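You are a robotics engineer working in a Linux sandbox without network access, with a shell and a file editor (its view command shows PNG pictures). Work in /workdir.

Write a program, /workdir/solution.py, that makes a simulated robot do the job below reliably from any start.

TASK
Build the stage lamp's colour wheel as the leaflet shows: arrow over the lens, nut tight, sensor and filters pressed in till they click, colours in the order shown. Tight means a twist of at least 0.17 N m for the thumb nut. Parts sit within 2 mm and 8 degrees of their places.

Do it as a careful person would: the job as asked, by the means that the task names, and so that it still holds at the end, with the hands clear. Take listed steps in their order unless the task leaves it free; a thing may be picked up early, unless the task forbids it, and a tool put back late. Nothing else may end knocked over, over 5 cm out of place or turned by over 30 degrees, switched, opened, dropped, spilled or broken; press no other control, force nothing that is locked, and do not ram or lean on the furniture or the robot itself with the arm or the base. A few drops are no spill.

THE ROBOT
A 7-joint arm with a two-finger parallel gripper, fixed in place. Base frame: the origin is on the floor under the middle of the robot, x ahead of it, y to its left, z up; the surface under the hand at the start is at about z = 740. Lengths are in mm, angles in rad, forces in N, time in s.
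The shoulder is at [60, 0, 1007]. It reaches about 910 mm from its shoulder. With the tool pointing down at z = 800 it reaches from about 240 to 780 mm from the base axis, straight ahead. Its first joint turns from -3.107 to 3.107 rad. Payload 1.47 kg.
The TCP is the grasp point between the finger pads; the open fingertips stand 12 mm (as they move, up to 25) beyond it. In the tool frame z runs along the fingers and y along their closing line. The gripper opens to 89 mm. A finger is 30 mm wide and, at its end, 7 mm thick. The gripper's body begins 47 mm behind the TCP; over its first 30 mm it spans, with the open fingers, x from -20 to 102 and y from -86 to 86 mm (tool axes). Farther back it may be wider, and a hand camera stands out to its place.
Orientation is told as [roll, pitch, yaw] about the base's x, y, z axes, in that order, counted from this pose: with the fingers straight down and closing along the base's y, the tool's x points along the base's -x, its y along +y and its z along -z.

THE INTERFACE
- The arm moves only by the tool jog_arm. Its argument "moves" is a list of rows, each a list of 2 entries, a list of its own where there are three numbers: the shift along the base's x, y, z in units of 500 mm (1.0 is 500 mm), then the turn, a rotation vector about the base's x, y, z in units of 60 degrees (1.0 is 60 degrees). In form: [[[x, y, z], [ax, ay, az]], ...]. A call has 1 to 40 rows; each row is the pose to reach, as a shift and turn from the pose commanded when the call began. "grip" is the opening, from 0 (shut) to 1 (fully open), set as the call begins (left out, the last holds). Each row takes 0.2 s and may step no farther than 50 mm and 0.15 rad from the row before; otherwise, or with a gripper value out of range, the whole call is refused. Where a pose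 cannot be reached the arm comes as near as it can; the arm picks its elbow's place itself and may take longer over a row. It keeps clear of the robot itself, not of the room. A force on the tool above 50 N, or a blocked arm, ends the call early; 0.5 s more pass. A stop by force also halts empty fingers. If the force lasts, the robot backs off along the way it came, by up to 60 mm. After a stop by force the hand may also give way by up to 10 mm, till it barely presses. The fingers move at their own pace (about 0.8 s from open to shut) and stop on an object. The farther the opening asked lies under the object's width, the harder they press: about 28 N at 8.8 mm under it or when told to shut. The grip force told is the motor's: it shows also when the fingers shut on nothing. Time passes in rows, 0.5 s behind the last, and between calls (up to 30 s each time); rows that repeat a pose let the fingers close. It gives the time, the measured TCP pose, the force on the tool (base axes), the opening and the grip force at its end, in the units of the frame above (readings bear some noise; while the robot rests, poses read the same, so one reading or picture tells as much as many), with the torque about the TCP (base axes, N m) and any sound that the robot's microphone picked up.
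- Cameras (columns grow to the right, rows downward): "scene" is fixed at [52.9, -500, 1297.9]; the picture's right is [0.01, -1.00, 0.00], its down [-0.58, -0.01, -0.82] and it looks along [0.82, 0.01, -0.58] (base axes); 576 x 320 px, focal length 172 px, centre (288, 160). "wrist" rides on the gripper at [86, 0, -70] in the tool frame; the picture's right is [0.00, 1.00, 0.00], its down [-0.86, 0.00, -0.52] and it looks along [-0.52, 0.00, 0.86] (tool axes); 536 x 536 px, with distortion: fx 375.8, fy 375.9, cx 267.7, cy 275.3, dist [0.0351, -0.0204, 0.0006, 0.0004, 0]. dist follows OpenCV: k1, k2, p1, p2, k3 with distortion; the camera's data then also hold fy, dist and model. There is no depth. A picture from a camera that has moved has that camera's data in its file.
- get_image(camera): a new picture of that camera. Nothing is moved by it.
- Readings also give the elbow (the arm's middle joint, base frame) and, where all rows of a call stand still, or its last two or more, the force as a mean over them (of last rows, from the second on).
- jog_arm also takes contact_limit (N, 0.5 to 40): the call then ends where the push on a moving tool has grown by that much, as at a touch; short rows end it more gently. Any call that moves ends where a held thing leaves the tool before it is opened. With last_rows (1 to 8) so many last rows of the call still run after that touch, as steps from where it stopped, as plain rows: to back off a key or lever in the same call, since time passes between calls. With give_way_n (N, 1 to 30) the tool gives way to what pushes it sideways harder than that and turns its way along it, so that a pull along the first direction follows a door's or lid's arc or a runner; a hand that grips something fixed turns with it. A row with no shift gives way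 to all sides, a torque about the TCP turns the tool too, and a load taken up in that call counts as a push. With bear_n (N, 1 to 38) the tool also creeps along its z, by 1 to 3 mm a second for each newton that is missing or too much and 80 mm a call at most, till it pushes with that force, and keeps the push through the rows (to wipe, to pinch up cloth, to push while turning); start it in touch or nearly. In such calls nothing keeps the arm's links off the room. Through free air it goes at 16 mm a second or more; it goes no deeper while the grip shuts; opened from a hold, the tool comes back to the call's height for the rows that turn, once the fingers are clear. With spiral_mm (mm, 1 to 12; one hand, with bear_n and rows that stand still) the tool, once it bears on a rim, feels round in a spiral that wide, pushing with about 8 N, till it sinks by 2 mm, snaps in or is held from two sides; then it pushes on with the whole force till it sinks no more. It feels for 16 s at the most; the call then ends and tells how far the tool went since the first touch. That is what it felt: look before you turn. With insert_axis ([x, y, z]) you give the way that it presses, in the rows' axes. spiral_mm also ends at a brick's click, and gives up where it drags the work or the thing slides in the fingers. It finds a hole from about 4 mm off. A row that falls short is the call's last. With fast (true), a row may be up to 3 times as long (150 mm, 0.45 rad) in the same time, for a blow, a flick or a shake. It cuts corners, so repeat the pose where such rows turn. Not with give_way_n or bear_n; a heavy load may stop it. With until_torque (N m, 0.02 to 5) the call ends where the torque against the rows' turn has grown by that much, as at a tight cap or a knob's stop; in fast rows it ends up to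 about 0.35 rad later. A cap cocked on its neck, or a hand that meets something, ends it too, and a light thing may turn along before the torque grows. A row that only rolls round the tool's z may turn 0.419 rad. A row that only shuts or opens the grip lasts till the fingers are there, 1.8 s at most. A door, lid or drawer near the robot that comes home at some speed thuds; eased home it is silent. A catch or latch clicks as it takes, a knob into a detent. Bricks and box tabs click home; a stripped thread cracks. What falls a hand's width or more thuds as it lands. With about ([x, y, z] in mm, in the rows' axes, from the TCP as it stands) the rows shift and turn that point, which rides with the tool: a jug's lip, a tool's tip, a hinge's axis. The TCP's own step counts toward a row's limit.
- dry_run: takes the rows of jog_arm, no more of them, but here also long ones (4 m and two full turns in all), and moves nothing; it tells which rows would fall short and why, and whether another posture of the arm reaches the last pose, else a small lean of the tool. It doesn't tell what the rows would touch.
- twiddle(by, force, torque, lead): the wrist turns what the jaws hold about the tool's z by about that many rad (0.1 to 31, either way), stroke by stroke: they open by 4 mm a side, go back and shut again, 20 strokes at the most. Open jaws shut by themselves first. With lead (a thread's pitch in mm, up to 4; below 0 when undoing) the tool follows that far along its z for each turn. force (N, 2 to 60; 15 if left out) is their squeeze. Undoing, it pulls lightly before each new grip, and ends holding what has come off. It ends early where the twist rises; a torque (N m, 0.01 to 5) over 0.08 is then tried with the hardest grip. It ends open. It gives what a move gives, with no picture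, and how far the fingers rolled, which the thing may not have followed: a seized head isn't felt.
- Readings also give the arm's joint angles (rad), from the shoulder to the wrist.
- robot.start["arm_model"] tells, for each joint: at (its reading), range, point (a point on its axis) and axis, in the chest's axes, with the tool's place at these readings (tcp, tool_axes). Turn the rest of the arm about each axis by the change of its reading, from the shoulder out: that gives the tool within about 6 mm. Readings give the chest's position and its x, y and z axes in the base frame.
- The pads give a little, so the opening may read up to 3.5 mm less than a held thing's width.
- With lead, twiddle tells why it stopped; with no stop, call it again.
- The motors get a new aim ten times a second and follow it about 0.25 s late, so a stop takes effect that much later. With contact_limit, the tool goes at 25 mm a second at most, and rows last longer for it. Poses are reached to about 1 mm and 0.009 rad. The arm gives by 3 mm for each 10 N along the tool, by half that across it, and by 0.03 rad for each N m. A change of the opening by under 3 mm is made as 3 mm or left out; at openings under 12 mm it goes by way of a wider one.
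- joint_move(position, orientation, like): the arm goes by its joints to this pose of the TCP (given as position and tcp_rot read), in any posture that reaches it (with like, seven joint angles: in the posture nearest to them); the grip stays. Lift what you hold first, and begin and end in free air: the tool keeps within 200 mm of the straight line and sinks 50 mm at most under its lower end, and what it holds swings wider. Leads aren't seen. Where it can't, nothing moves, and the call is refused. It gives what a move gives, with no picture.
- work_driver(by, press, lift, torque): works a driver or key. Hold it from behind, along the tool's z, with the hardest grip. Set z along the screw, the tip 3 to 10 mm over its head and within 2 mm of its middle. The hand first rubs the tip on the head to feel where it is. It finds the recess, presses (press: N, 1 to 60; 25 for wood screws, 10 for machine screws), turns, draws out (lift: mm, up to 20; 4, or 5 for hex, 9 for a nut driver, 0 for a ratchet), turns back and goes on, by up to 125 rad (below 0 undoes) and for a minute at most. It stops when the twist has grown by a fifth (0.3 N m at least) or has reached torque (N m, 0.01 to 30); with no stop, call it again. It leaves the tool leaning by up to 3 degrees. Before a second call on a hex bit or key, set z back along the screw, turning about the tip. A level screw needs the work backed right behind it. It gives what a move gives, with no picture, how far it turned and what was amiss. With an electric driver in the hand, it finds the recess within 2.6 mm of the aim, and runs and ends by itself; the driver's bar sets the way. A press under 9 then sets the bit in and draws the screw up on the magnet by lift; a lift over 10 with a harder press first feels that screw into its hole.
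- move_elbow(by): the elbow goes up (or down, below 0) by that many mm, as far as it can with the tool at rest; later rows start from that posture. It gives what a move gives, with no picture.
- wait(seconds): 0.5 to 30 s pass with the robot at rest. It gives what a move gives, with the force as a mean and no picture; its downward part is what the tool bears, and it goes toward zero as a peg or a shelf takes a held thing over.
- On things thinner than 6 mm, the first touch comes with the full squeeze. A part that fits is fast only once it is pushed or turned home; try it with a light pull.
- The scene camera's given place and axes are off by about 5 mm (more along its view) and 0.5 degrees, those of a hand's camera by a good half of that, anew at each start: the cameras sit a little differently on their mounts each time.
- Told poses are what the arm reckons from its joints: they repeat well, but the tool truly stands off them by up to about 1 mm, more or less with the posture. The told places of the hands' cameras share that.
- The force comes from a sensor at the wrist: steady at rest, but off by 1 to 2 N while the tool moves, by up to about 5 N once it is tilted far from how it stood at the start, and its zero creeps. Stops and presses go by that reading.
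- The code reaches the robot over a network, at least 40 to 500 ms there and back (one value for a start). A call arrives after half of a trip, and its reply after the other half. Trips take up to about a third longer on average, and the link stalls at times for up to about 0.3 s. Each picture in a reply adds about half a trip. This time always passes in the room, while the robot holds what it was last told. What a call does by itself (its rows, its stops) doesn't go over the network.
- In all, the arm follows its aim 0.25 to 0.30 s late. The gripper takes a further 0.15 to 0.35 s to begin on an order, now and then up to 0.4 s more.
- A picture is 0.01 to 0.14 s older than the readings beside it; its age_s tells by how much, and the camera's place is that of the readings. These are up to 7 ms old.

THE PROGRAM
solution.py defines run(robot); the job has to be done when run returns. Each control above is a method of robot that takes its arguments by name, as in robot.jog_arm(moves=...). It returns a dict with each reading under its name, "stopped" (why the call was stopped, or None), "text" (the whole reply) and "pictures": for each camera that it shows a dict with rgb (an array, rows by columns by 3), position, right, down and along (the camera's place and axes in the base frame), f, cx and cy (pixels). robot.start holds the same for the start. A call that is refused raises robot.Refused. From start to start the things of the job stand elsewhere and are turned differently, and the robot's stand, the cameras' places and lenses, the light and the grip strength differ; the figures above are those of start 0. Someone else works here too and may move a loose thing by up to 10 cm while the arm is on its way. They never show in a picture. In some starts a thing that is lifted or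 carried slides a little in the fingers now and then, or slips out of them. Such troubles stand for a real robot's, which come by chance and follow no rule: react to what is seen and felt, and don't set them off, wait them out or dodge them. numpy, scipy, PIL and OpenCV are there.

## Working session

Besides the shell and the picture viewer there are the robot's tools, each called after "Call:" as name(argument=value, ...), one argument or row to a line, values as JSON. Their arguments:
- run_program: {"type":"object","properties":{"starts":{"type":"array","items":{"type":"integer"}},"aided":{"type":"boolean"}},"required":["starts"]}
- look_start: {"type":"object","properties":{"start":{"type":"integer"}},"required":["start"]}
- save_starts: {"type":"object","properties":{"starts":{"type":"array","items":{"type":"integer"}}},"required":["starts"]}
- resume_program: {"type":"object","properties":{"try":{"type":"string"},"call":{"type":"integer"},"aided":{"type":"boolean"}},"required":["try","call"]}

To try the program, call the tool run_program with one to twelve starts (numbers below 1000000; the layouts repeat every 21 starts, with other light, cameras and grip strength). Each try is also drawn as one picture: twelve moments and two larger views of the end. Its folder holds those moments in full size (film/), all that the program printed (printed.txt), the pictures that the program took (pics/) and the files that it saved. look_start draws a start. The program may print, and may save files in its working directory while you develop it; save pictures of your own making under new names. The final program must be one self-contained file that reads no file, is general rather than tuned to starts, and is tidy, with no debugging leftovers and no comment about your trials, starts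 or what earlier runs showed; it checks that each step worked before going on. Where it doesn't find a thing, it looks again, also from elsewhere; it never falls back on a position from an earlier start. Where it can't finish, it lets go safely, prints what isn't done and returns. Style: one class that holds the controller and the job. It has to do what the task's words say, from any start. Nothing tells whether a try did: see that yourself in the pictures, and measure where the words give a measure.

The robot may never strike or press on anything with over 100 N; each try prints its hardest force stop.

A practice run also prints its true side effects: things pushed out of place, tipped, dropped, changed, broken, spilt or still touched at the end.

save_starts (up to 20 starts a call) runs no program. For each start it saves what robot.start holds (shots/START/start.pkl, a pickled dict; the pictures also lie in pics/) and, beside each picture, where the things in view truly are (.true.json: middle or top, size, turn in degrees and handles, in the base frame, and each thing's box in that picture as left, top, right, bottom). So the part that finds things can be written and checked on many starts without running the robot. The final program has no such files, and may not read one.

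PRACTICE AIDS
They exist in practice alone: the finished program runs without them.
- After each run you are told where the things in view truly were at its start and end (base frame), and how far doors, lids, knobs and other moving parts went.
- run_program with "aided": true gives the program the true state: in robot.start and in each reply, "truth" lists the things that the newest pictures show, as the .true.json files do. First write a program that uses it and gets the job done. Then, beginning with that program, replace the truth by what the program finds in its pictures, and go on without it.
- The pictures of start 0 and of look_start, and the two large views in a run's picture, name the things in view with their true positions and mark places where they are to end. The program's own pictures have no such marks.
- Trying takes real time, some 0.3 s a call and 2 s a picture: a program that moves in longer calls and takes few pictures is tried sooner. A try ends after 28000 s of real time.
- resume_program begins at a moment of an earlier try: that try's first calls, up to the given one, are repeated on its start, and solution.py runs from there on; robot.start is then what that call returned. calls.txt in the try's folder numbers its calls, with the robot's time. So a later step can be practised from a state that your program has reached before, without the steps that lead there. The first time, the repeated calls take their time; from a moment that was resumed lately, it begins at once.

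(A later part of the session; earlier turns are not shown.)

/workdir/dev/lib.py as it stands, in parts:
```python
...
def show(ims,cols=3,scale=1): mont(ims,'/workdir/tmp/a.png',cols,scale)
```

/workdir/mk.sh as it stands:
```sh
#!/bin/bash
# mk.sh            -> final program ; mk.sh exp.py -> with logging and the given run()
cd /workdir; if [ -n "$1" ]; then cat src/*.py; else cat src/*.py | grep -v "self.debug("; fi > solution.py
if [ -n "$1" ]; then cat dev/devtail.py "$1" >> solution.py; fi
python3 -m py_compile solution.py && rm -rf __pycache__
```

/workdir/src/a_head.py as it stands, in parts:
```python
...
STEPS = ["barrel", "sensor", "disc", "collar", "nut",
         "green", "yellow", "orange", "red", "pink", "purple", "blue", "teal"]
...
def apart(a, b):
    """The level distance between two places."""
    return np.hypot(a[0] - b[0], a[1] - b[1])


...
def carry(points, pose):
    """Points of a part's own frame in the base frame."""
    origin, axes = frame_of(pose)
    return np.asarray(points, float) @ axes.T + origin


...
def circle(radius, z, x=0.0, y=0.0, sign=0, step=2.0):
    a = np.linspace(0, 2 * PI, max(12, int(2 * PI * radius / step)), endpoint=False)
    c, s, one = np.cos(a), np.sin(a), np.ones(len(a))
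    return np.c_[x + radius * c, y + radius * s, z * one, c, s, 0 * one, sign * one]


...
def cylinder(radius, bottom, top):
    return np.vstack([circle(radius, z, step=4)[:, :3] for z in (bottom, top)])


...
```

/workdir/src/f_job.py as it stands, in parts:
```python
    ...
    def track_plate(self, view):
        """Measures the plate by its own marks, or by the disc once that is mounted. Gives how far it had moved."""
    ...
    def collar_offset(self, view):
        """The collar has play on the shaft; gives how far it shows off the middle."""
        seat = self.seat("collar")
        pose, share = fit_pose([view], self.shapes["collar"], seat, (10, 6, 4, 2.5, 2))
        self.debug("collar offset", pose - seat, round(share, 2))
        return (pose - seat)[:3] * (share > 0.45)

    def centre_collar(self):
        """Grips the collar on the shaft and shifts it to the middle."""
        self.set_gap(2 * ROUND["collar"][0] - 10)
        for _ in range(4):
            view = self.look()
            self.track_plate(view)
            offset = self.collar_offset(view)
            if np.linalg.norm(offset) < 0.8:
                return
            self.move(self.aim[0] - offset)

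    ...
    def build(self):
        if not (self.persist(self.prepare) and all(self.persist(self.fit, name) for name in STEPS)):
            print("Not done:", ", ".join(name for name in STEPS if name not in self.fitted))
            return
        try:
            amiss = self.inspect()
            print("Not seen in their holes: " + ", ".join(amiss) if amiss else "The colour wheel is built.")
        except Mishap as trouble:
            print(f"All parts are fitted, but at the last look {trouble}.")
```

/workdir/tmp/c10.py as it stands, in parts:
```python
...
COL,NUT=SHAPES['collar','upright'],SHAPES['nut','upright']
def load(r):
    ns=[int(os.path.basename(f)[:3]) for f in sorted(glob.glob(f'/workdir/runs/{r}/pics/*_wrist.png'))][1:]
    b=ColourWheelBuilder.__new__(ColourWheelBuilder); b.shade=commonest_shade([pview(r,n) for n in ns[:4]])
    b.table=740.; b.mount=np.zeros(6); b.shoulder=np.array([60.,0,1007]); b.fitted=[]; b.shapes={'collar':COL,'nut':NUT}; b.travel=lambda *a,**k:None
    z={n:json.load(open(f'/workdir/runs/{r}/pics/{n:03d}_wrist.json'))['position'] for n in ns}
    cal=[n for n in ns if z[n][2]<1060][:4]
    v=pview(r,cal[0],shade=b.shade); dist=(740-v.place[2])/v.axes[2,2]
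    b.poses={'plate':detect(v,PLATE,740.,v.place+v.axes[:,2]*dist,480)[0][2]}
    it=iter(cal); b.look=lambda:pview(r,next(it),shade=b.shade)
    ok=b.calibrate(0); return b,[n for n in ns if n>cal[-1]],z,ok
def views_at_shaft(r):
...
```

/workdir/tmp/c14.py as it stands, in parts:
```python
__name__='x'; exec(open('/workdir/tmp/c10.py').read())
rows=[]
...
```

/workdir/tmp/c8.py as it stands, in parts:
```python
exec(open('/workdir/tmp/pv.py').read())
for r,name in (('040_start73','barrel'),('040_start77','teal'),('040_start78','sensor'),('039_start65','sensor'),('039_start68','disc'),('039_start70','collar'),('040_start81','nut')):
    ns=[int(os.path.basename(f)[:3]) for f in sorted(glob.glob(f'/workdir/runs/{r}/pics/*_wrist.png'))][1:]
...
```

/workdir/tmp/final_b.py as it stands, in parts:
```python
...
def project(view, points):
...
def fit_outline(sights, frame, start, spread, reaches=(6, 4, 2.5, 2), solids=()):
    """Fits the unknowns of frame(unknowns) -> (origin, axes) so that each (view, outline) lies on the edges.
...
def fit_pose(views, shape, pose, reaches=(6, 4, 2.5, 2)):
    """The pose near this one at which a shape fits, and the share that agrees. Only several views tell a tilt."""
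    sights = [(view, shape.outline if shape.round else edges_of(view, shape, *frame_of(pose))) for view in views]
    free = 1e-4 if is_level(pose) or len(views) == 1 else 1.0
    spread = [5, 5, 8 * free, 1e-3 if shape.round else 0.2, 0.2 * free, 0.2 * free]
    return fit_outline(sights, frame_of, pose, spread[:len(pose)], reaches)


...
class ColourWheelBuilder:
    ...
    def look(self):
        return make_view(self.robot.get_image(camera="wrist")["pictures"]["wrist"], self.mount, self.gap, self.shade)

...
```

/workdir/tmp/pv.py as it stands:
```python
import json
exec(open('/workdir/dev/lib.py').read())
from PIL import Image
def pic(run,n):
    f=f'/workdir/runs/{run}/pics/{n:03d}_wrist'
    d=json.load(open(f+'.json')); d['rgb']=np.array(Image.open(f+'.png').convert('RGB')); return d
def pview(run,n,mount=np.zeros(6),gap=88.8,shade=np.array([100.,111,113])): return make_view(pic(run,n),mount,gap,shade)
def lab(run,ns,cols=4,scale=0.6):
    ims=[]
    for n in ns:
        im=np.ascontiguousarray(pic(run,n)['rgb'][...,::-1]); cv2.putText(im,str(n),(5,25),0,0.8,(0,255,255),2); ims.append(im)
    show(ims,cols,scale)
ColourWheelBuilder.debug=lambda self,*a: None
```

```bash
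cd /workdir && cat > tmp/c15.py <<'EOF'
__name__='x'; exec(open('/workdir/tmp/c10.py').read())
ims=[]
for r in ('039_start63','040_start73','049_start1054'):
    b,vs=views_at_shaft(r); c=b.poses['plate']
    for n,p,v in vs[-2:]:
        px=project(v,carry(cylinder(17,0,26),np.r_[c[:2],813,0])); cc=(px.min(0)+px.max(0))/2; half=np.ptp(px,axis=0).max()/2+4; k=210/(2*half)
        im=cv2.warpAffine((255*(v.rgb[...,::-1]/255)**0.6).astype(np.uint8),np.array([[k,0,-(cc[0]-half)*k],[0,k,-(cc[1]-half)*k]]),(210,210),flags=cv2.INTER_CUBIC); cv2.putText(im,r[9:]+':'+str(n),(5,20),0,0.6,(0,0,255),2); ims.append(im)
show(ims,6,1)
EOF
python3 tmp/c15.py; grep -n twiddle -B9 -A9 runs/039_start63/calls.txt | cut -d: -f2- | sed 's/^[0-9]*-//' | tr '\n' ';'; echo; echo; awk '/> fit nut 0/,0' runs/050_start82/log.txt | sed -n '14,40p' | cut -c1-260 | sed 's/ q\[[^]]*\]//'
```

```text
188 304.6 s jog_arm;189 307.8 s jog_arm;190 307.9 s get_image;191 308.8 s jog_arm;192 309.6 s jog_arm;193 311.9 s jog_arm;194 313.0 s wait;195 314.7 s jog_arm;196 315.8 s wait;197 378.9 s twiddle;198 438.4 s twiddle;199 472.1 s twiddle;200 473.1 s jog_arm;201 474.3 s jog_arm;202 481.5 s jog_arm;203 482.7 s jog_arm;204 484.5 s jog_arm;205 485.7 s jog_arm;206 485.8 s get_image;207 488.6 s jog_arm;208 489.4 s jog_arm;

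#195 283s jog_a7  p[632.7, -16.3, 882.1] r[0.0, 0.002, 3.119] F[-0.2, -0.1, 0.0] gap 23.1/24.3   
#196 image
#196 283s in hand [ 0.   -0.01 -0.02 -0.    0.    0.  ] 0.98 0.98 False
#196 283s base [643.04 -17.35 794.4    0.31] 0.87
#196 283s collar offset [ 0.37  1.1   0.   -0.  ] 0.8
#197 284s jog_a1  p[643.2, -16.9, 882.1] r[0.002, 0.002, 3.117] F[-0.2, -0.1, 0.0] gap 23.1/24.5   
#198 285s jog_a1  p[643.9, -16.9, 868.5] r[0.002, 0.002, 3.117] F[-0.1, -0.2, 0.0] gap 23.1/24.2   
#199 286s jog_a1  p[642.0, -16.5, 868.7] r[0.002, 0.002, 3.117] F[-0.2, -0.3, -0.1] gap 23.1/24.1   
#200 286s jog_a1  p[644.0, -17.1, 868.3] r[0.002, 0.002, 3.117] F[-0.2, -0.2, -0.1] gap 23.1/24.4   
#201 289s jog_a13 {'contact_limit': 3} p[643.4, -17.1, 859.8] r[0.002, 0.002, 3.117] F[-0.4, -0.3, 0.0] gap 23.1/24.5 stopped in row 8: the force on the tool changed by as much as was asked; the commanded pose now lies on 
#202 290s wait {'seconds': 0.5} p[643.5, -17.2, 860.1] r[0.002, 0.002, 3.117] F[-0.7, -0.4, -0.1] gap 23.1/24.4   
#202 290s touch nut [0.22 0.16 7.5 ]
#203 291s jog_a7 {'contact_limit': 6} p[643.2, -17.5, 858.3] r[0.002, 0.002, 3.117] F[-0.5, -0.3, 0.5] gap 23.1/23.9 stopped in row 3: the force on the tool changed by as much as was asked; the commanded pose now lies on t
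#204 292s wait {'seconds': 0.5} p[643.2, -17.5, 858.3] r[0.002, 0.002, 3.117] F[-0.2, -0.3, 0.4] gap 23.1/24.3   
#204 292s touch nut [-0.08 -0.14  5.7 ]
#205 354s twidd {'by': 20, 'force': 15, 'torque': 0.25, 'lead': 1.0} p[643.5, -17.2, 855.2] r[-0.002, 0.016, -0.206] F[-0.3, -0.1, 0.5] gap 35.7/0.0  {'fingers rolled': 19.024, 'strokes': 7} 
#206 415s twidd {'by': 20, 'force': 15, 'torque': 0.25, 'lead': 1.0} p[642.9, -17.6, 853.4] r[0.012, 0.016, -0.22] F[-0.5, -0.4, 0.3] gap 35.7/0.0  {'fingers rolled': 15.708, 'strokes': 6} 
#207 448s twidd {'by': 20, 'force': 15, 'torque': 0.25, 'lead': 1.0} p[643.6, -17.6, 852.8] r[-0.005, -0.016, 2.847] F[-0.4, -0.2, 0.5] gap 35.7/0.0 the twist at the wrist rose to the torque asked for {'fingers rolled': 3.
#208 449s jog_a2  p[643.5, -17.3, 852.7] r[-0.005, -0.015, 3.073] F[-0.4, -0.2, 0.5] gap 35.7/0.1   
#209 450s jog_a1 {'grip': 0.0} p[643.5, -17.5, 852.8] r[-0.005, -0.015, 3.073] F[-0.5, -0.7, 0.6] gap 24.1/27.7   
#210 455s jog_a30 {'until_torque': 0.25} p[643.5, -17.6, 852.7] r[-0.007, -0.014, 2.84] F[-0.2, -0.1, 0.6] gap 23.1/27.8 stopped in row 14: the torque grew by the amount asked; the commanded pose is now the measured one {'
#211 457s jog_a1 {'grip': 0.41} p[643.5, -17.6, 852.7] r[-0.007, -0.014, 2.84] F[-0.5, -0.3, 0.5] gap 36.4/0.0   
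#212 458s jog_a2  p[643.1, -17.9, 914.2] r[-0.007, -0.012, 2.841] F[-0.5, -0.2, 0.4] gap 36.4/0.1   
#213 459s jog_a1 {'grip': 0.79} p[643.3, -18.2, 913.6] r[-0.007, -0.012, 2.84] F[-0.4, -0.3, 0.5] gap 70.4/0.1   
#214 image
#214 459s base [642.97 -17.22 794.4    0.31] 0.78
#214 459s check nut [-0.3  -0.68  0.   -0.  ] 0.82 nut
```

View /workdir/tmp/a.png

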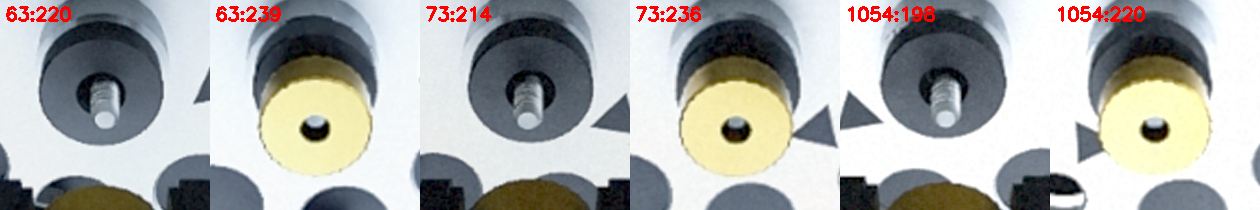

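```bash
cd /workdir && cat > tmp/c16.py <<'EOF'
__name__='x'; exec(open('/workdir/tmp/c10.py').read())
rows=[]; ims=[]; A=[]
for d in sorted(sum((glob.glob('/workdir/runs/'+a) for a in sys.argv[1:]),[])):
    r=os.path.basename(d)
    if 'is built' not in open(d+'/printed.txt').read(): continue
    try: b,ns,z,ok=load(r)
    except IndexError: continue
    b.fitted=list(STEPS); v=pview(r,ns[-1],b.mount,shade=b.shade)
    try: b.track_plate(v)
    except Mishap: continue
    seat=b.seat('collar'); nut,sn=fit_pose([v],NUT,b.seat('nut'))
    col,s=fit_outline([(v,circle(13.9,7,step=.7,sign=1))],frame_of,seat,[3,3,1e-3,1e-3],(5,4,3,2))
    bore,sb=fit_outline([(v,circle(3.2,15,step=.5,sign=1))],frame_of,nut,[3,3,1e-3,1e-3],(3,2))
    rows.append('%s:%.1f/%.1f'%(r[9:],apart(col,seat),apart(col,bore))+('' if s>.6 else '?')); A.append(np.r_[(col-seat)[:2],(col-bore)[:2]])
    if r[9:] in ('63','73','1054','1061','82','71'):
        px=project(v,carry(cylinder(18,0,20),seat)); cc=(px.min(0)+px.max(0))/2; half=np.ptp(px,axis=0).max()/2+2; k=210/(2*half)
        im=cv2.warpAffine((255*(v.rgb[...,::-1]/255)**0.8).astype(np.uint8),np.array([[k,0,-(cc[0]-half)*k],[0,k,-(cc[1]-half)*k]]),(210,210),flags=cv2.INTER_CUBIC); cv2.putText(im,r[9:],(5,20),0,0.6,(0,0,255),2); ims.append(im)
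print('start: collar to disc / collar to nut bore'); print('  '.join(rows)); A=np.array(A); print(A.mean(0),A.std(0))
if ims: show(ims,6,1)
EOF
python3 tmp/c16.py '039*' '04*_start*'
```

```text
start: collar to disc / collar to nut bore
20:0.4/0.7  54:0.2/0.5  55:0.2/0.4  58:0.6/0.3  63:1.8/1.5  64:0.7/0.9  65:0.2/0.5  66:0.5/0.9?  67:1.2/0.9  68:0.5/0.7  69:1.0/0.9  70:1.2/1.0  71:0.4/0.4  73:0.8/1.3  74:0.3/0.6  75:0.4/0.6  77:0.2/0.3  78:0.2/0.7  80:0.5/0.9  81:1.0/0.4  82:1.1/1.4  83:0.5/0.6  1023:0.7/0.1  1037:0.8/0.4  1042:0.7/0.8  1054:1.1/1.6  1061:1.6/1.4  1082:0.4/0.1  1083:0.5/1.0  1132:0.8/0.6  1152:0.9/0.8  72:0.4/0.9
[0.38 0.13 0.44 0.07] [0.51 0.44 0.51 0.5 ]
```

View /workdir/tmp/a.png

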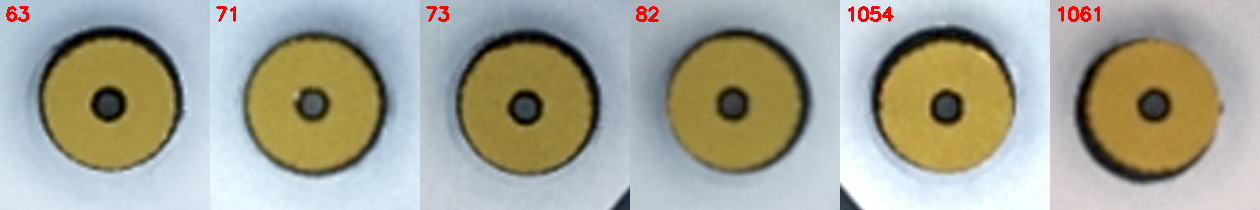

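```bash
cd /workdir && python3 - <<'EOF'
def sub(f,a,b):
    s=open(f).read(); assert s.count(a)==1,(f,a,s.count(a)); open(f,'w').write(s.replace(a,b))
sub('src/f_job.py','''        for _ in range(4):
            view = self.look()
            self.track_plate(view)
            offset = self.collar_offset(view)
            if np.linalg.norm(offset) < 0.8:''','''        for _ in range(8):
            view = self.look()
            self.track_plate(view)
            offset = self.collar_offset(view)
            if np.linalg.norm(offset) < 0.55:''')
EOF
./mk.sh && diff tmp/final_b.py solution.py; awk 'length>120' solution.py | wc -l; grep -c "debug\|pickle\|open(" solution.py
```

```text
36c36
< FEET = dict(barrel=(15.7, 12.85, 1.3), collar=(13.6, 5.5, 0.4), nut=(7.0, 3.2, 4.5), filter=(11.8, 10.0, 4.0))
---
> FEET = dict(barrel=(15.7, 12.85, 1.3), collar=(13.6, 5.5, 0.4), nut=(7.0, 4.4, 4.5), filter=(11.8, 10.0, 4.0))
1396a1397,1401
>             if name == "nut" and np.linalg.norm(self.collar_offset(view)) > 1.2:
>                 self.set_down(self.find_room())
>                 self.return_to("collar")
>                 self.centre_collar()
>                 raise Mishap("the collar had shifted on the shaft")
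1436a1442,1447
>     def collar_offset(self, view):
>         """The collar has play on the shaft; gives how far it shows off the middle."""
>         seat = self.seat("collar")
>         pose, share = fit_pose([view], self.shapes["collar"], seat, (10, 6, 4, 2.5, 2))
>         return (pose - seat)[:3] * (share > 0.45)
> 
1438c1449
<         """The collar has play on the shaft; shifts it until it shows in the middle."""
---
>         """Grips the collar on the shaft and shifts it to the middle."""
1440c1451
<         for _ in range(4):
---
>         for _ in range(8):
1443,1445c1454,1455
<             seat = self.seat("collar")
<             pose, share = fit_pose([view], self.shapes["collar"], seat)
<             if share < 0.45 or apart(pose, seat) < 0.8:
---
>             offset = self.collar_offset(view)
>             if np.linalg.norm(offset) < 0.55:
1447c1457
<             self.move(self.aim[0] + (seat - pose)[:3])
---
>             self.move(self.aim[0] - offset)
0
0
```

Call:
run_program(
  starts=[2100,2101,2102,2103,2105,2106,2107,2109,2110,2114,2116,2120],
)

```text
start 2100: the program ran to its end; ended at 850 s after 474 calls; force stops 0; side effects: none; picture: runs/051_start2100/film.png
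truly, at the start (base frame, mm): motor plate middle [600.0, 182.0, 786.0], turned -179.0 degrees; lens barrel middle [772.0, 163.0, 755.0], turned 72.0 degrees; wheel disc middle [740.0, 519.0, 749.0], turned -4.0 degrees; clamp collar middle [650.0, 48.0, 744.0], turned 165.0 degrees; wheel sensor middle [473.0, 42.0, 747.0], turned 113.0 degrees; red filter middle [732.0, 13.0, 747.0], turned 169.0 degrees; orange filter middle [612.0, 321.0, 747.0], turned -62.0 degrees; yellow filter middle [629.0, -212.0, 747.0], turned -154.0 degrees; green filter middle [481.0, 323.0, 747.0], turned -147.0 degrees; teal filter middle [750.0, 270.0, 747.0], turned -68.0 degrees; blue filter middle [530.0, 21.0, 747.0], turned 33.0 degrees; purple filter middle [561.0, -56.0, 747.0], turned -173.0 degrees; pink filter middle [568.0, 424.0, 747.0], turned 7.0 degrees
truly, at the end (base frame, mm): motor plate middle [600.0, 183.0, 786.0], turned -179.0 degrees; lens barrel middle [615.0, 141.0, 764.0], turned 153.0 degrees; wheel disc middle [614.0, 193.0, 804.0], turned -179.0 degrees; clamp collar middle [614.0, 193.0, 817.0], turned -176.0 degrees; wheel sensor middle [522.0, 191.0, 776.0], turned -179.0 degrees; thumb nut middle [614.0, 193.0, 829.0], turned -82.0 degrees; red filter middle [581.0, 153.0, 802.0], turned 131.0 degrees; orange filter middle [563.0, 183.0, 802.0], turned -2.0 degrees; yellow filter middle [568.0, 218.0, 802.0], turned -73.0 degrees; green filter middle [595.0, 242.0, 802.0], turned -166.0 degrees; teal filter middle [631.0, 242.0, 802.0], turned -106.0 degrees; blue filter middle [659.0, 220.0, 802.0], turned -25.0 degrees; purple filter middle [665.0, 185.0, 802.0], turned -82.0 degrees; pink filter middle [648.0, 154.0, 802.0], turned 8.0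 degrees; leaflet middle [914.0, 115.0, 873.0], turned -91.0 degrees
The colour wheel is built.

start 2101: the program ran to its end; ended at 901 s after 483 calls; force stops 0; side effects: none; picture: runs/051_start2101/film.png
truly, at the start (base frame, mm): motor plate middle [632.0, 5.0, 786.0], turned -80.0 degrees; lens barrel middle [708.0, 181.0, 755.0], turned 93.0 degrees; wheel disc middle [824.0, 368.0, 749.0], turned 114.0 degrees; wheel sensor middle [783.0, -224.0, 747.0], turned -64.0 degrees; thumb nut middle [617.0, 246.0, 747.0], turned -71.0 degrees; red filter middle [521.0, -288.0, 747.0], turned -128.0 degrees; orange filter middle [493.0, 183.0, 747.0], turned -159.0 degrees; green filter middle [635.0, 326.0, 747.0], turned 20.0 degrees; teal filter middle [550.0, 437.0, 747.0], turned -55.0 degrees; blue filter middle [644.0, -214.0, 747.0], turned 38.0 degrees; purple filter middle [486.0, 76.0, 747.0], turned -177.0 degrees; pink filter middle [411.0, 218.0, 747.0], turned -174.0 degrees
truly, at the end (base frame, mm): motor plate middle [633.0, 5.0, 786.0], turned -80.0 degrees; lens barrel middle [672.0, 25.0, 764.0], turned 83.0 degrees; wheel disc middle [621.0, 17.0, 804.0], turned -81.0 degrees; clamp collar middle [621.0, 17.0, 817.0], turned -23.0 degrees; wheel sensor middle [636.0, -74.0, 776.0], turned -80.0 degrees; thumb nut middle [621.0, 17.0, 829.0], turned -107.0 degrees; red filter middle [666.0, -10.0, 802.0], turned -49.0 degrees; orange filter middle [638.0, -32.0, 802.0], turned -160.0 degrees; yellow filter middle [603.0, -32.0, 802.0], turned -95.0 degrees; green filter middle [576.0, -9.0, 802.0], turned -70.0 degrees; teal filter middle [570.0, 26.0, 802.0], turned -18.0 degrees; blue filter middle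 [588.0, 57.0, 802.0], turned 97.0 degrees; purple filter middle [622.0, 69.0, 802.0], turned 172.0 degrees; pink filter middle [655.0, 56.0, 802.0], turned 115.0 degrees; leaflet middle [909.0, 10.0, 873.0], turned -90.0 degrees
Trouble: the fingers missed the red.
The colour wheel is built.

start 2102: the program ran to its end; ended at 730 s after 418 calls; force stops 0; side effects: none; picture: runs/051_start2102/film.png
truly, at the start (base frame, mm): motor plate middle [583.0, 84.0, 786.0], turned -96.0 degrees; lens barrel middle [407.0, 80.0, 755.0], turned 65.0 degrees; wheel disc middle [680.0, 340.0, 749.0], turned -90.0 degrees; wheel sensor middle [679.0, -94.0, 747.0], turned 92.0 degrees; thumb nut middle [521.0, 460.0, 747.0], turned 98.0 degrees; red filter middle [690.0, -219.0, 747.0], turned 84.0 degrees; orange filter middle [520.0, 379.0, 747.0], turned -58.0 degrees; yellow filter middle [526.0, -148.0, 747.0], turned -27.0 degrees; green filter middle [507.0, 322.0, 747.0], turned -10.0 degrees; teal filter middle [467.0, 495.0, 747.0], turned -96.0 degrees; blue filter middle [700.0, -17.0, 747.0], turned 162.0 degrees; purple filter middle [722.0, 186.0, 747.0], turned -158.0 degrees; pink filter middle [510.0, 238.0, 747.0], turned -6.0 degrees
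truly, at the end (base frame, mm): motor plate middle [583.0, 84.0, 786.0], turned -96.0 degrees; lens barrel middle [626.0, 93.0, 764.0], turned 49.0 degrees; wheel disc middle [575.0, 99.0, 804.0], turned -96.0 degrees; clamp collar middle [576.0, 99.0, 817.0], turned -66.0 degrees; wheel sensor middle [565.0, 7.0, 776.0], turned -96.0 degrees; thumb nut middle [575.0, 99.0, 829.0], turned 46.0 degrees; red filter middle [611.0, 62.0, 802.0], turned 150.0 degrees; orange filter middle [579.0, 47.0, 802.0], turned -94.0 degrees; yellow filter middle [545.0, 57.0, 802.0], turned -43.0 degrees; green filter middle [525.0, 86.0, 802.0], turned -126.0 degrees; teal filter middle [529.0, 122.0, 802.0], turned -82.0 degrees; blue filter middle [554.0, 147.0, 802.0], turned -173.0 degrees; purple filter middle [590.0, 149.0, 802.0], turned 135.0 degrees; pink filter middle [618.0, 128.0, 802.0], turned -89.0 degrees; leaflet middle [863.0, 72.0, 873.0], turned -90.0 degrees
The colour wheel is built.

start 2103: the program ran to its end; ended at 988 s after 491 calls; force stops 0; side effects: none; picture: runs/051_start2103/film.png
truly, at the start (base frame, mm): motor plate middle [399.0, 64.0, 786.0], turned -53.0 degrees; lens barrel middle [555.0, 104.0, 755.0], turned -10.0 degrees; wheel disc middle [590.0, 525.0, 749.0], turned -84.0 degrees; clamp collar middle [531.0, -242.0, 744.0], turned 68.0 degrees; wheel sensor middle [637.0, -110.0, 747.0], turned 37.0 degrees; thumb nut middle [552.0, 339.0, 747.0], turned 79.0 degrees; orange filter middle [629.0, 141.0, 747.0], turned -108.0 degrees; yellow filter middle [379.0, -108.0, 747.0], turned -65.0 degrees; green filter middle [543.0, 275.0, 747.0], turned 169.0 degrees; teal filter middle [575.0,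 185.0, 747.0], turned 68.0 degrees; blue filter middle [626.0, -31.0, 747.0], turned 150.0 degrees; purple filter middle [692.0, -1.0, 747.0], turned -147.0 degrees
truly, at the end (base frame, mm): motor plate middle [399.0, 63.0, 786.0], turned -53.0 degrees; lens barrel middle [425.0, 99.0, 764.0], turned 17.0 degrees; wheel disc middle [383.0, 67.0, 804.0], turned -54.0 degrees; clamp collar middle [383.0, 68.0, 817.0], turned 110.0 degrees; wheel sensor middle [437.0, -6.0, 776.0], turned -54.0 degrees; thumb nut middle [382.0, 68.0, 829.0], turned 43.0 degrees; red filter middle [435.0, 64.0, 802.0], turned -174.0 degrees; orange filter middle [420.0, 32.0, 802.0], turned -72.0 degrees; yellow filter middle [389.0, 16.0, 802.0], turned -39.0 degrees; green filter middle [354.0, 24.0, 802.0], turned 105.0 degrees; teal filter middle [333.0, 53.0, 802.0], turned -27.0 degrees; blue filter middle [335.0, 88.0, 802.0], turned -144.0 degrees; purple filter middle [360.0, 114.0, 802.0], turned -120.0 degrees; pink filter middle [395.0, 118.0, 802.0], turned -122.0 degrees
Trouble: the nut slipped out of the fingers.
Trouble: the pink sits askew in the fingers.
The colour wheel is built.

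start 2105: the program ran to its end; ended at 769 s after 431 calls; force stops 0; side effects: none; picture: runs/051_start2105/film.png
truly, at the start (base frame, mm): motor plate middle [418.0, 182.0, 786.0], turned -95.0 degrees; lens barrel middle [663.0, 79.0, 755.0], turned 105.0 degrees; wheel disc middle [631.0, 581.0, 749.0], turned -97.0 degrees; clamp collar middle [778.0, -26.0, 744.0], turned -22.0 degrees; wheel sensor middle [611.0, 257.0, 747.0], turned -148.0 degrees; red filter middle [563.0, -9.0, 747.0], turned 117.0 degrees; yellow filter middle [594.0, 131.0, 747.0], turned 172.0 degrees; teal filter middle [537.0, 406.0, 747.0], turned -130.0 degrees; blue filter middle [574.0, 66.0, 747.0], turned -174.0 degrees; purple filter middle [685.0, 228.0, 747.0], turned 177.0 degrees; pink filter middle [627.0, 354.0, 747.0], turned -66.0 degrees
truly, at the end (base frame, mm): motor plate middle [417.0, 181.0, 786.0], turned -95.0 degrees; lens barrel middle [461.0, 191.0, 764.0], turned 90.0 degrees; wheel disc middle [409.0, 195.0, 804.0], turned -94.0 degrees; clamp collar middle [409.0, 195.0, 817.0], turned -3.0 degrees; wheel sensor middle [401.0, 104.0, 776.0], turned -95.0 degrees; thumb nut middle [408.0, 196.0, 829.0], turned 66.0 degrees; red filter middle [446.0, 159.0, 802.0], turned 162.0 degrees; orange filter middle [414.0, 144.0, 802.0], turned 107.0 degrees; yellow filter middle [380.0, 153.0, 802.0], turned 127.0 degrees; green filter middle [359.0, 181.0, 802.0], turned -107.0 degrees; teal filter middle [362.0, 217.0, 802.0], turned -102.0 degrees; blue filter middle [387.0, 242.0, 802.0], turned -159.0 degrees; purple filter middle [422.0, 246.0, 802.0], turned 141.0 degrees; pink filter middle [451.0, 226.0, 802.0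], turned -152.0 degrees
The colour wheel is built.

start 2106: the program ran to its end; ended at 947 s after 443 calls; force stops 0; side effects: none; picture: runs/051_start2106/film.png
truly, at the start (base frame, mm): motor plate middle [583.0, 173.0, 786.0], turned 84.0 degrees; lens barrel middle [564.0, -62.0, 755.0], turned -73.0 degrees; wheel disc middle [585.0, 394.0, 749.0], turned -172.0 degrees; clamp collar middle [632.0, -7.0, 744.0], turned 85.0 degrees; wheel sensor middle [373.0, 33.0, 747.0], turned 162.0 degrees; thumb nut middle [398.0, 284.0, 747.0], turned 120.0 degrees; red filter middle [717.0, -95.0, 747.0], turned 73.0 degrees; orange filter middle [417.0, 177.0, 747.0], turned 144.0 degrees; yellow filter middle [701.0, 206.0, 747.0], turned 166.0 degrees; green filter middle [439.0, 388.0, 747.0], turned -53.0 degrees; teal filter middle [597.0, 590.0, 747.0], turned 97.0 degrees; blue filter middle [339.0, 122.0, 747.0], turned 72.0 degrees; purple filter middle [732.0, 56.0, 747.0], turned -99.0 degrees; pink filter middle [381.0, 453.0, 747.0], turned 165.0 degrees
truly, at the end (base frame, mm): motor plate middle [583.0, 173.0, 786.0], turned 84.0 degrees; lens barrel middle [540.0, 165.0, 764.0], turned -69.0 degrees; wheel disc middle [591.0, 158.0, 804.0], turned 84.0 degrees; clamp collar middle [591.0, 159.0, 817.0], turned 101.0 degrees; wheel sensor middle [601.0, 250.0, 776.0], turned 84.0 degrees; thumb nut middle [591.0, 158.0, 829.0], turned 81.0 degrees; red filter middle [554.0, 196.0, 802.0], turned 156.0 degrees; orange filter middle [587.0, 210.0, 802.0], turned 113.0 degrees; yellow filter middle [621.0, 200.0, 802.0], turned 110.0 degrees; green filter middle [641.0, 171.0, 802.0], turned 0.0 degrees;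 teal filter middle [638.0, 136.0, 802.0], turned 113.0 degrees; blue filter middle [612.0, 111.0, 802.0], turned 76.0 degrees; purple filter middle [577.0, 108.0, 802.0], turned -155.0 degrees; pink filter middle [548.0, 129.0, 802.0], turned 59.0 degrees; leaflet middle [884.0, 70.0, 873.0], turned -94.0 degrees
The colour wheel is built.

start 2107: the program ran to its end; ended at 811 s after 441 calls; force stops 0; side effects: none; picture: runs/051_start2107/film.png
truly, at the start (base frame, mm): motor plate middle [545.0, 187.0, 786.0], turned -90.0 degrees; lens barrel middle [427.0, 5.0, 755.0], turned -74.0 degrees; wheel disc middle [765.0, 478.0, 749.0], turned 168.0 degrees; clamp collar middle [580.0, 12.0, 744.0], turned 151.0 degrees; wheel sensor middle [682.0, -85.0, 747.0], turned -41.0 degrees; red filter middle [429.0, 234.0, 747.0], turned 62.0 degrees; orange filter middle [603.0, 417.0, 747.0], turned -178.0 degrees; yellow filter middle [456.0, 322.0, 747.0], turned 49.0 degrees; green filter middle [540.0, 510.0, 747.0], turned 128.0 degrees; teal filter middle [283.0, 388.0, 747.0], turned -112.0 degrees; blue filter middle [426.0, 129.0, 747.0], turned 151.0 degrees; purple filter middle [509.0, -6.0, 747.0], turned 103.0 degrees; pink filter middle [671.0, 259.0, 747.0], turned 158.0 degrees
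truly, at the end (base frame, mm): motor plate middle [544.0, 186.0, 786.0], turned -90.0 degrees; lens barrel middle [586.0, 199.0, 764.0], turned -74.0 degrees; wheel disc middle [533.0, 200.0, 804.0], turned -91.0 degrees; clamp collar middle [534.0, 200.0, 817.0], turned 174.0 degrees; wheel sensor middle [534.0, 107.0, 776.0], turned -90.0 degrees; thumb nut middle [534.0, 199.0, 829.0], turned -46.0 degrees; red filter middle [573.0, 166.0, 802.0], turned 101.0 degrees; orange filter middle [542.0, 149.0, 802.0], turned 150.0 degrees; yellow filter middle [507.0, 155.0, 802.0], turned -22.0 degrees; green filter middle [484.0, 183.0, 802.0], turned -174.0 degrees; teal filter middle [485.0, 218.0, 802.0], turned -102.0 degrees; blue filter middle [508.0, 245.0, 802.0], turned 161.0 degrees; purple filter middle [543.0, 251.0, 802.0], turned 92.0 degrees; pink filter middle [574.0, 233.0, 802.0], turned 88.0 degrees; leaflet middle [859.0, 160.0, 873.0], turned -90.0 degrees
The colour wheel is built.

start 2109: the program ran to its end; ended at 805 s after 464 calls; force stops 0; side effects: none; picture: runs/051_start2109/film.png
truly, at the start (base frame, mm): motor plate middle [413.0, 7.0, 786.0], turned 87.0 degrees; lens barrel middle [744.0, -260.0, 755.0], turned -148.0 degrees; wheel disc middle [693.0, 418.0, 749.0], turned 81.0 degrees; clamp collar middle [601.0, -18.0, 744.0], turned -5.0 degrees; wheel sensor middle [570.0, -177.0, 747.0], turned 95.0 degrees; thumb nut middle [597.0, 42.0, 747.0], turned 89.0 degrees; red filter middle [564.0, -71.0, 747.0], turned 16.0 degrees; orange filter middle [607.0, 173.0, 747.0], turned -26.0 degrees; yellow filter middle [644.0, 79.0, 747.0], turned -167.0 degrees; green filter middle [490.0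, 321.0, 747.0], turned 105.0 degrees; teal filter middle [712.0, 186.0, 747.0], turned 29.0 degrees; blue filter middle [532.0, 73.0, 747.0], turned -68.0 degrees; purple filter middle [707.0, 101.0, 747.0], turned 68.0 degrees; pink filter middle [565.0, 384.0, 747.0], turned -74.0 degrees
truly, at the end (base frame, mm): motor plate middle [413.0, 7.0, 786.0], turned 87.0 degrees; lens barrel middle [371.0, -5.0, 764.0], turned -132.0 degrees; wheel disc middle [422.0, -6.0, 804.0], turned 88.0 degrees; clamp collar middle [423.0, -7.0, 817.0], turned -6.0 degrees; wheel sensor middle [427.0, 85.0, 776.0], turned 87.0 degrees; thumb nut middle [422.0, -7.0, 829.0], turned 74.0 degrees; red filter middle [384.0, 29.0, 802.0], turned 73.0 degrees; orange filter middle [416.0, 45.0, 802.0], turned -38.0 degrees; yellow filter middle [450.0, 38.0, 802.0], turned 151.0 degrees; green filter middle [472.0, 10.0, 802.0], turned -7.0 degrees; teal filter middle [471.0, -26.0, 802.0], turned 77.0 degrees; blue filter middle [447.0, -52.0, 802.0], turned -49.0 degrees; purple filter middle [411.0, -57.0, 802.0], turned 45.0 degrees; pink filter middle [381.0, -38.0, 802.0], turned -167.0 degrees
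Trouble: the disc slipped out of the fingers.
The colour wheel is built.

start 2110: the program ran to its end; ended at 822 s after 468 calls; force stops 0; side effects: none; picture: runs/051_start2110/film.png
truly, at the start (base frame, mm): motor plate middle [537.0, 198.0, 786.0], turned 162.0 degrees; lens barrel middle [563.0, 20.0, 755.0], turned -103.0 degrees; wheel disc middle [473.0, 498.0, 749.0], turned 89.0 degrees; clamp collar middle [650.0, 28.0, 744.0], turned 4.0 degrees; wheel sensor middle [587.0, -96.0, 747.0], turned -32.0 degrees; thumb nut middle [593.0, 504.0, 747.0], turned 108.0 degrees; red filter middle [752.0, -158.0, 747.0], turned -90.0 degrees; orange filter middle [408.0, 380.0, 747.0], turned -80.0 degrees; yellow filter middle [515.0, -183.0, 747.0], turned 65.0 degrees; green filter middle [657.0, -44.0, 747.0], turned 20.0 degrees; teal filter middle [543.0, 363.0, 747.0], turned -73.0 degrees; blue filter middle [411.0, 21.0, 747.0], turned 53.0 degrees; purple filter middle [634.0, -269.0, 747.0], turned 18.0 degrees; pink filter middle [714.0, 202.0, 747.0], turned 14.0 degrees
truly, at the end (base frame, mm): motor plate middle [537.0, 198.0, 786.0], turned 162.0 degrees; lens barrel middle [538.0, 154.0, 764.0], turned -41.0 degrees; wheel disc middle [554.0, 203.0, 804.0], turned 162.0 degrees; clamp collar middle [555.0, 203.0, 817.0], turned 27.0 degrees; wheel sensor middle [466.0, 232.0, 776.0], turned 162.0 degrees; thumb nut middle [553.0, 203.0, 829.0], turned 74.0 degrees; red filter middle [510.0, 175.0, 802.0], turned -138.0 degrees; orange filter middle [502.0, 210.0, 802.0], turned -51.0 degrees; yellow filter middle [519.0, 242.0, 802.0], turned 127.0 degrees; green filter middle [552.0, 255.0, 802.0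], turned 23.0 degrees; teal filter middle [586.0, 244.0, 802.0], turned -150.0 degrees; blue filter middle [605.0, 214.0, 802.0], turned 155.0 degrees; purple filter middle [600.0, 179.0, 802.0], turned 108.0 degrees; pink filter middle [574.0, 155.0, 802.0], turned 6.0 degrees; leaflet middle [871.0, 182.0, 873.0], turned -88.0 degrees
Trouble: the fingers missed the barrel.
The colour wheel is built.

start 2114: the program ran to its end; ended at 780 s after 444 calls; force stops 0; side effects: none; picture: runs/051_start2114/film.png
truly, at the start (base frame, mm): motor plate middle [410.0, 126.0, 786.0], turned -154.0 degrees; lens barrel middle [646.0, 84.0, 755.0], turned 133.0 degrees; wheel disc middle [724.0, 460.0, 749.0], turned -91.0 degrees; clamp collar middle [635.0, -210.0, 744.0], turned -9.0 degrees; wheel sensor middle [723.0, -148.0, 747.0], turned 93.0 degrees; red filter middle [592.0, -43.0, 747.0], turned 79.0 degrees; blue filter middle [503.0, -188.0, 747.0], turned 106.0 degrees
truly, at the end (base frame, mm): motor plate middle [411.0, 126.0, 786.0], turned -154.0 degrees; lens barrel middle [442.0, 94.0, 764.0], turned 59.0 degrees; wheel disc middle [419.0, 141.0, 804.0], turned -154.0 degrees; clamp collar middle [419.0, 141.0, 817.0], turned 32.0 degrees; wheel sensor middle [336.0, 100.0, 776.0], turned -154.0 degrees; thumb nut middle [418.0, 141.0, 829.0], turned -43.0 degrees; red filter middle [407.0, 91.0, 802.0], turned 65.0 degrees; orange filter middle [377.0, 110.0, 802.0], turned 108.0 degrees; yellow filter middle [367.0, 144.0, 802.0], turned 59.0 degrees; green filter middle [381.0, 177.0, 802.0], turned 173.0 degrees; teal filter middle [413.0, 193.0, 802.0], turned -39.0 degrees; blue filter middle [448.0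, 184.0, 802.0], turned 92.0 degrees; purple filter middle [469.0, 156.0, 802.0], turned -10.0 degrees; pink filter middle [467.0, 120.0, 802.0], turned 178.0 degrees
The colour wheel is built.

start 2116: the program ran to its end; ended at 788 s after 433 calls; force stops 0; side effects: none; picture: runs/051_start2116/film.png
truly, at the start (base frame, mm): motor plate middle [596.0, 203.0, 786.0], turned -94.0 degrees; lens barrel middle [501.0, -19.0, 755.0], turned -173.0 degrees; wheel disc middle [747.0, 480.0, 749.0], turned 75.0 degrees; clamp collar middle [455.0, 84.0, 744.0], turned -5.0 degrees; wheel sensor middle [574.0, 70.0, 747.0], turned -172.0 degrees; red filter middle [712.0, 162.0, 747.0], turned 93.0 degrees; orange filter middle [722.0, 248.0, 747.0], turned -15.0 degrees; yellow filter middle [599.0, 348.0, 747.0], turned 79.0 degrees; green filter middle [508.0, 412.0, 747.0], turned 172.0 degrees; teal filter middle [592.0, 400.0, 747.0], turned 98.0 degrees; blue filter middle [563.0, -28.0, 747.0], turned -73.0 degrees; purple filter middle [664.0, 60.0, 747.0], turned 21.0 degrees; pink filter middle [512.0, 571.0, 747.0], turned -32.0 degrees
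truly, at the end (base frame, mm): motor plate middle [596.0, 203.0, 786.0], turned -94.0 degrees; lens barrel middle [640.0, 213.0, 764.0], turned -177.0 degrees; wheel disc middle [588.0, 217.0, 804.0], turned -94.0 degrees; clamp collar middle [588.0, 217.0, 817.0], turned 7.0 degrees; wheel sensor middle [581.0, 125.0, 776.0], turned -95.0 degrees; thumb nut middle [587.0, 217.0, 829.0], turned 63.0 degrees; red filter middle [625.0, 181.0, 802.0], turned 127.0 degrees; orange filter middle [593.0, 166.0, 802.0], turned -39.0 degrees; yellow filter middle [559.0, 174.0, 802.0], turned -3.0 degrees; green filter middle [538.0, 203.0, 802.0], turned -122.0 degrees; teal filter middle [540.0, 239.0, 802.0], turned 124.0 degrees; blue filter middle [565.0, 264.0, 802.0], turned -47.0 degrees; purple filter middle [601.0, 268.0, 802.0], turned -3.0 degrees; pink filter middle [630.0, 248.0, 802.0], turned -136.0 degrees; leaflet middle [874.0, 161.0, 873.0], turned -93.0 degrees
The colour wheel is built.

start 2120: the program ran to its end; ended at 854 s after 456 calls; force stops 0; side effects: none; picture: runs/051_start2120/film.png
truly, at the start (base frame, mm): motor plate middle [592.0, -178.0, 786.0], turned -91.0 degrees; lens barrel middle [438.0, -305.0, 755.0], turned 138.0 degrees; wheel disc middle [704.0, 218.0, 749.0], turned 113.0 degrees; clamp collar middle [570.0, -330.0, 744.0], turned -129.0 degrees; wheel sensor middle [738.0, -468.0, 747.0], turned 54.0 degrees; thumb nut middle [575.0, 14.0, 747.0], turned -153.0 degrees; red filter middle [582.0, -441.0, 747.0], turned -46.0 degrees; orange filter middle [667.0, 28.0, 747.0], turned -47.0 degrees; yellow filter middle [753.0, -142.0, 747.0], turned -5.0 degrees; green filter middle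 [725.0, -15.0, 747.0], turned -68.0 degrees; teal filter middle [491.0, 51.0, 747.0], turned 46.0 degrees; blue filter middle [538.0, -535.0, 747.0], turned 51.0 degrees; purple filter middle [634.0, -334.0, 747.0], turned -60.0 degrees; pink filter middle [472.0, -86.0, 747.0], turned -43.0 degrees
truly, at the end (base frame, mm): motor plate middle [592.0, -178.0, 786.0], turned -91.0 degrees; lens barrel middle [634.0, -165.0, 764.0], turned 178.0 degrees; wheel disc middle [582.0, -164.0, 804.0], turned -90.0 degrees; clamp collar middle [583.0, -164.0, 817.0], turned -107.0 degrees; wheel sensor middle [581.0, -256.0, 776.0], turned -90.0 degrees; thumb nut middle [582.0, -164.0, 829.0], turned 173.0 degrees; red filter middle [622.0, -198.0, 802.0], turned 44.0 degrees; orange filter middle [591.0, -215.0, 802.0], turned -37.0 degrees; yellow filter middle [556.0, -209.0, 802.0], turned -6.0 degrees; green filter middle [533.0, -181.0, 802.0], turned -139.0 degrees; teal filter middle [534.0, -146.0, 802.0], turned 106.0 degrees; blue filter middle [557.0, -119.0, 802.0], turned 132.0 degrees; purple filter middle [592.0, -113.0, 802.0], turned -41.0 degrees; pink filter middle [623.0, -131.0, 802.0], turned -83.0 degrees; leaflet middle [909.0, -190.0, 873.0], turned -90.0 degrees
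The colour wheel is built.
```

```bash
cd /workdir && cp solution.py tmp/final_c.py && cmp solution.py runs/051_start2120/solution.py && echo same; ls runs | tail -15; wc -l solution.py; cat tmp/c16.py | head -60
```

```text
same
050_start71
050_start75
050_start82
051_start2100
051_start2101
051_start2102
051_start2103
051_start2105
051_start2106
051_start2107
051_start2109
051_start2110
051_start2114
051_start2116
051_start2120
1569 solution.py
__name__='x'; exec(open('/workdir/tmp/c10.py').read())
rows=[]; ims=[]; A=[]
for d in sorted(sum((glob.glob('/workdir/runs/'+a) for a in sys.argv[1:]),[])):
    r=os.path.basename(d)
    if 'is built' not in open(d+'/printed.txt').read(): continue
    try: b,ns,z,ok=load(r)
    except IndexError: continue
    b.fitted=list(STEPS); v=pview(r,ns[-1],b.mount,shade=b.shade)
    try: b.track_plate(v)
    except Mishap: continue
    seat=b.seat('collar'); nut,sn=fit_pose([v],NUT,b.seat('nut'))
    col,s=fit_outline([(v,circle(13.9,7,step=.7,sign=1))],frame_of,seat,[3,3,1e-3,1e-3],(5,4,3,2))
    bore,sb=fit_outline([(v,circle(3.2,15,step=.5,sign=1))],frame_of,nut,[3,3,1e-3,1e-3],(3,2))
    rows.append('%s:%.1f/%.1f'%(r[9:],apart(col,seat),apart(col,bore))+('' if s>.6 else '?')); A.append(np.r_[(col-seat)[:2],(col-bore)[:2]])
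    if r[9:] in ('63','73','1054','1061','82','71'):
        px=project(v,carry(cylinder(18,0,20),seat)); cc=(px.min(0)+px.max(0))/2; half=np.ptp(px,axis=0).max()/2+2; k=210/(2*half)
        im=cv2.warpAffine((255*(v.rgb[...,::-1]/255)**0.8).astype(np.uint8),np.array([[k,0,-(cc[0]-half)*k],[0,k,-(cc[1]-half)*k]]),(210,210),flags=cv2.INTER_CUBIC); cv2.putText(im,r[9:],(5,20),0,0.6,(0,0,255),2); ims.append(im)
print('start: collar to disc / collar to nut bore'); print('  '.join(rows)); A=np.array(A); print(A.mean(0),A.std(0))
if ims: show(ims,6,1)
```

```bash
cd /workdir && for d in runs/051*; do echo "== $d"; cat $d/printed.txt | tail -12; done
```

```text
== runs/051_start2100
The colour wheel is built.
== runs/051_start2101
Trouble: the fingers missed the red.
The colour wheel is built.
== runs/051_start2102
The colour wheel is built.
== runs/051_start2103
Trouble: the nut slipped out of the fingers.
Trouble: the pink sits askew in the fingers.
The colour wheel is built.
== runs/051_start2105
The colour wheel is built.
== runs/051_start2106
The colour wheel is built.
== runs/051_start2107
The colour wheel is built.
== runs/051_start2109
Trouble: the disc slipped out of the fingers.
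The colour wheel is built.
== runs/051_start2110
Trouble: the fingers missed the barrel.
The colour wheel is built.
== runs/051_start2114
The colour wheel is built.
== runs/051_start2116
The colour wheel is built.
== runs/051_start2120
The colour wheel is built.
```

```bash
cd /workdir && timeout 500 python3 tmp/c16.py '051*' 2>&1 | tail -8; ls runs/051_start2103; grep -n -i -E "debug|print\(|open\(|start [0-9]|trial|earlier run|TODO" solution.py
```

```text
start: collar to disc / collar to nut bore
2100:0.2/0.4  2101:0.5/0.6  2102:0.6/1.1  2103:0.6/0.7  2105:0.2/0.3  2106:0.7/0.3  2107:0.5/0.7  2109:0.6/0.5  2110:0.7/1.2  2114:0.1/0.7  2116:0.1/0.5  2120:1.2/1.6
[0.33 0.07 0.63 0.09] [0.36 0.32 0.44 0.27]
calls.txt
film
film.png
pics
printed.txt
solution.py
1552:                print(f"Trouble: {trouble}.")
1559:            print("Not done:", ", ".join(name for name in STEPS if name not in self.fitted))
1563:            print("Not seen in their holes: " + ", ".join(amiss) if amiss else "The colour wheel is built.")
1565:            print(f"All parts are fitted, but at the last look {trouble}.")
```

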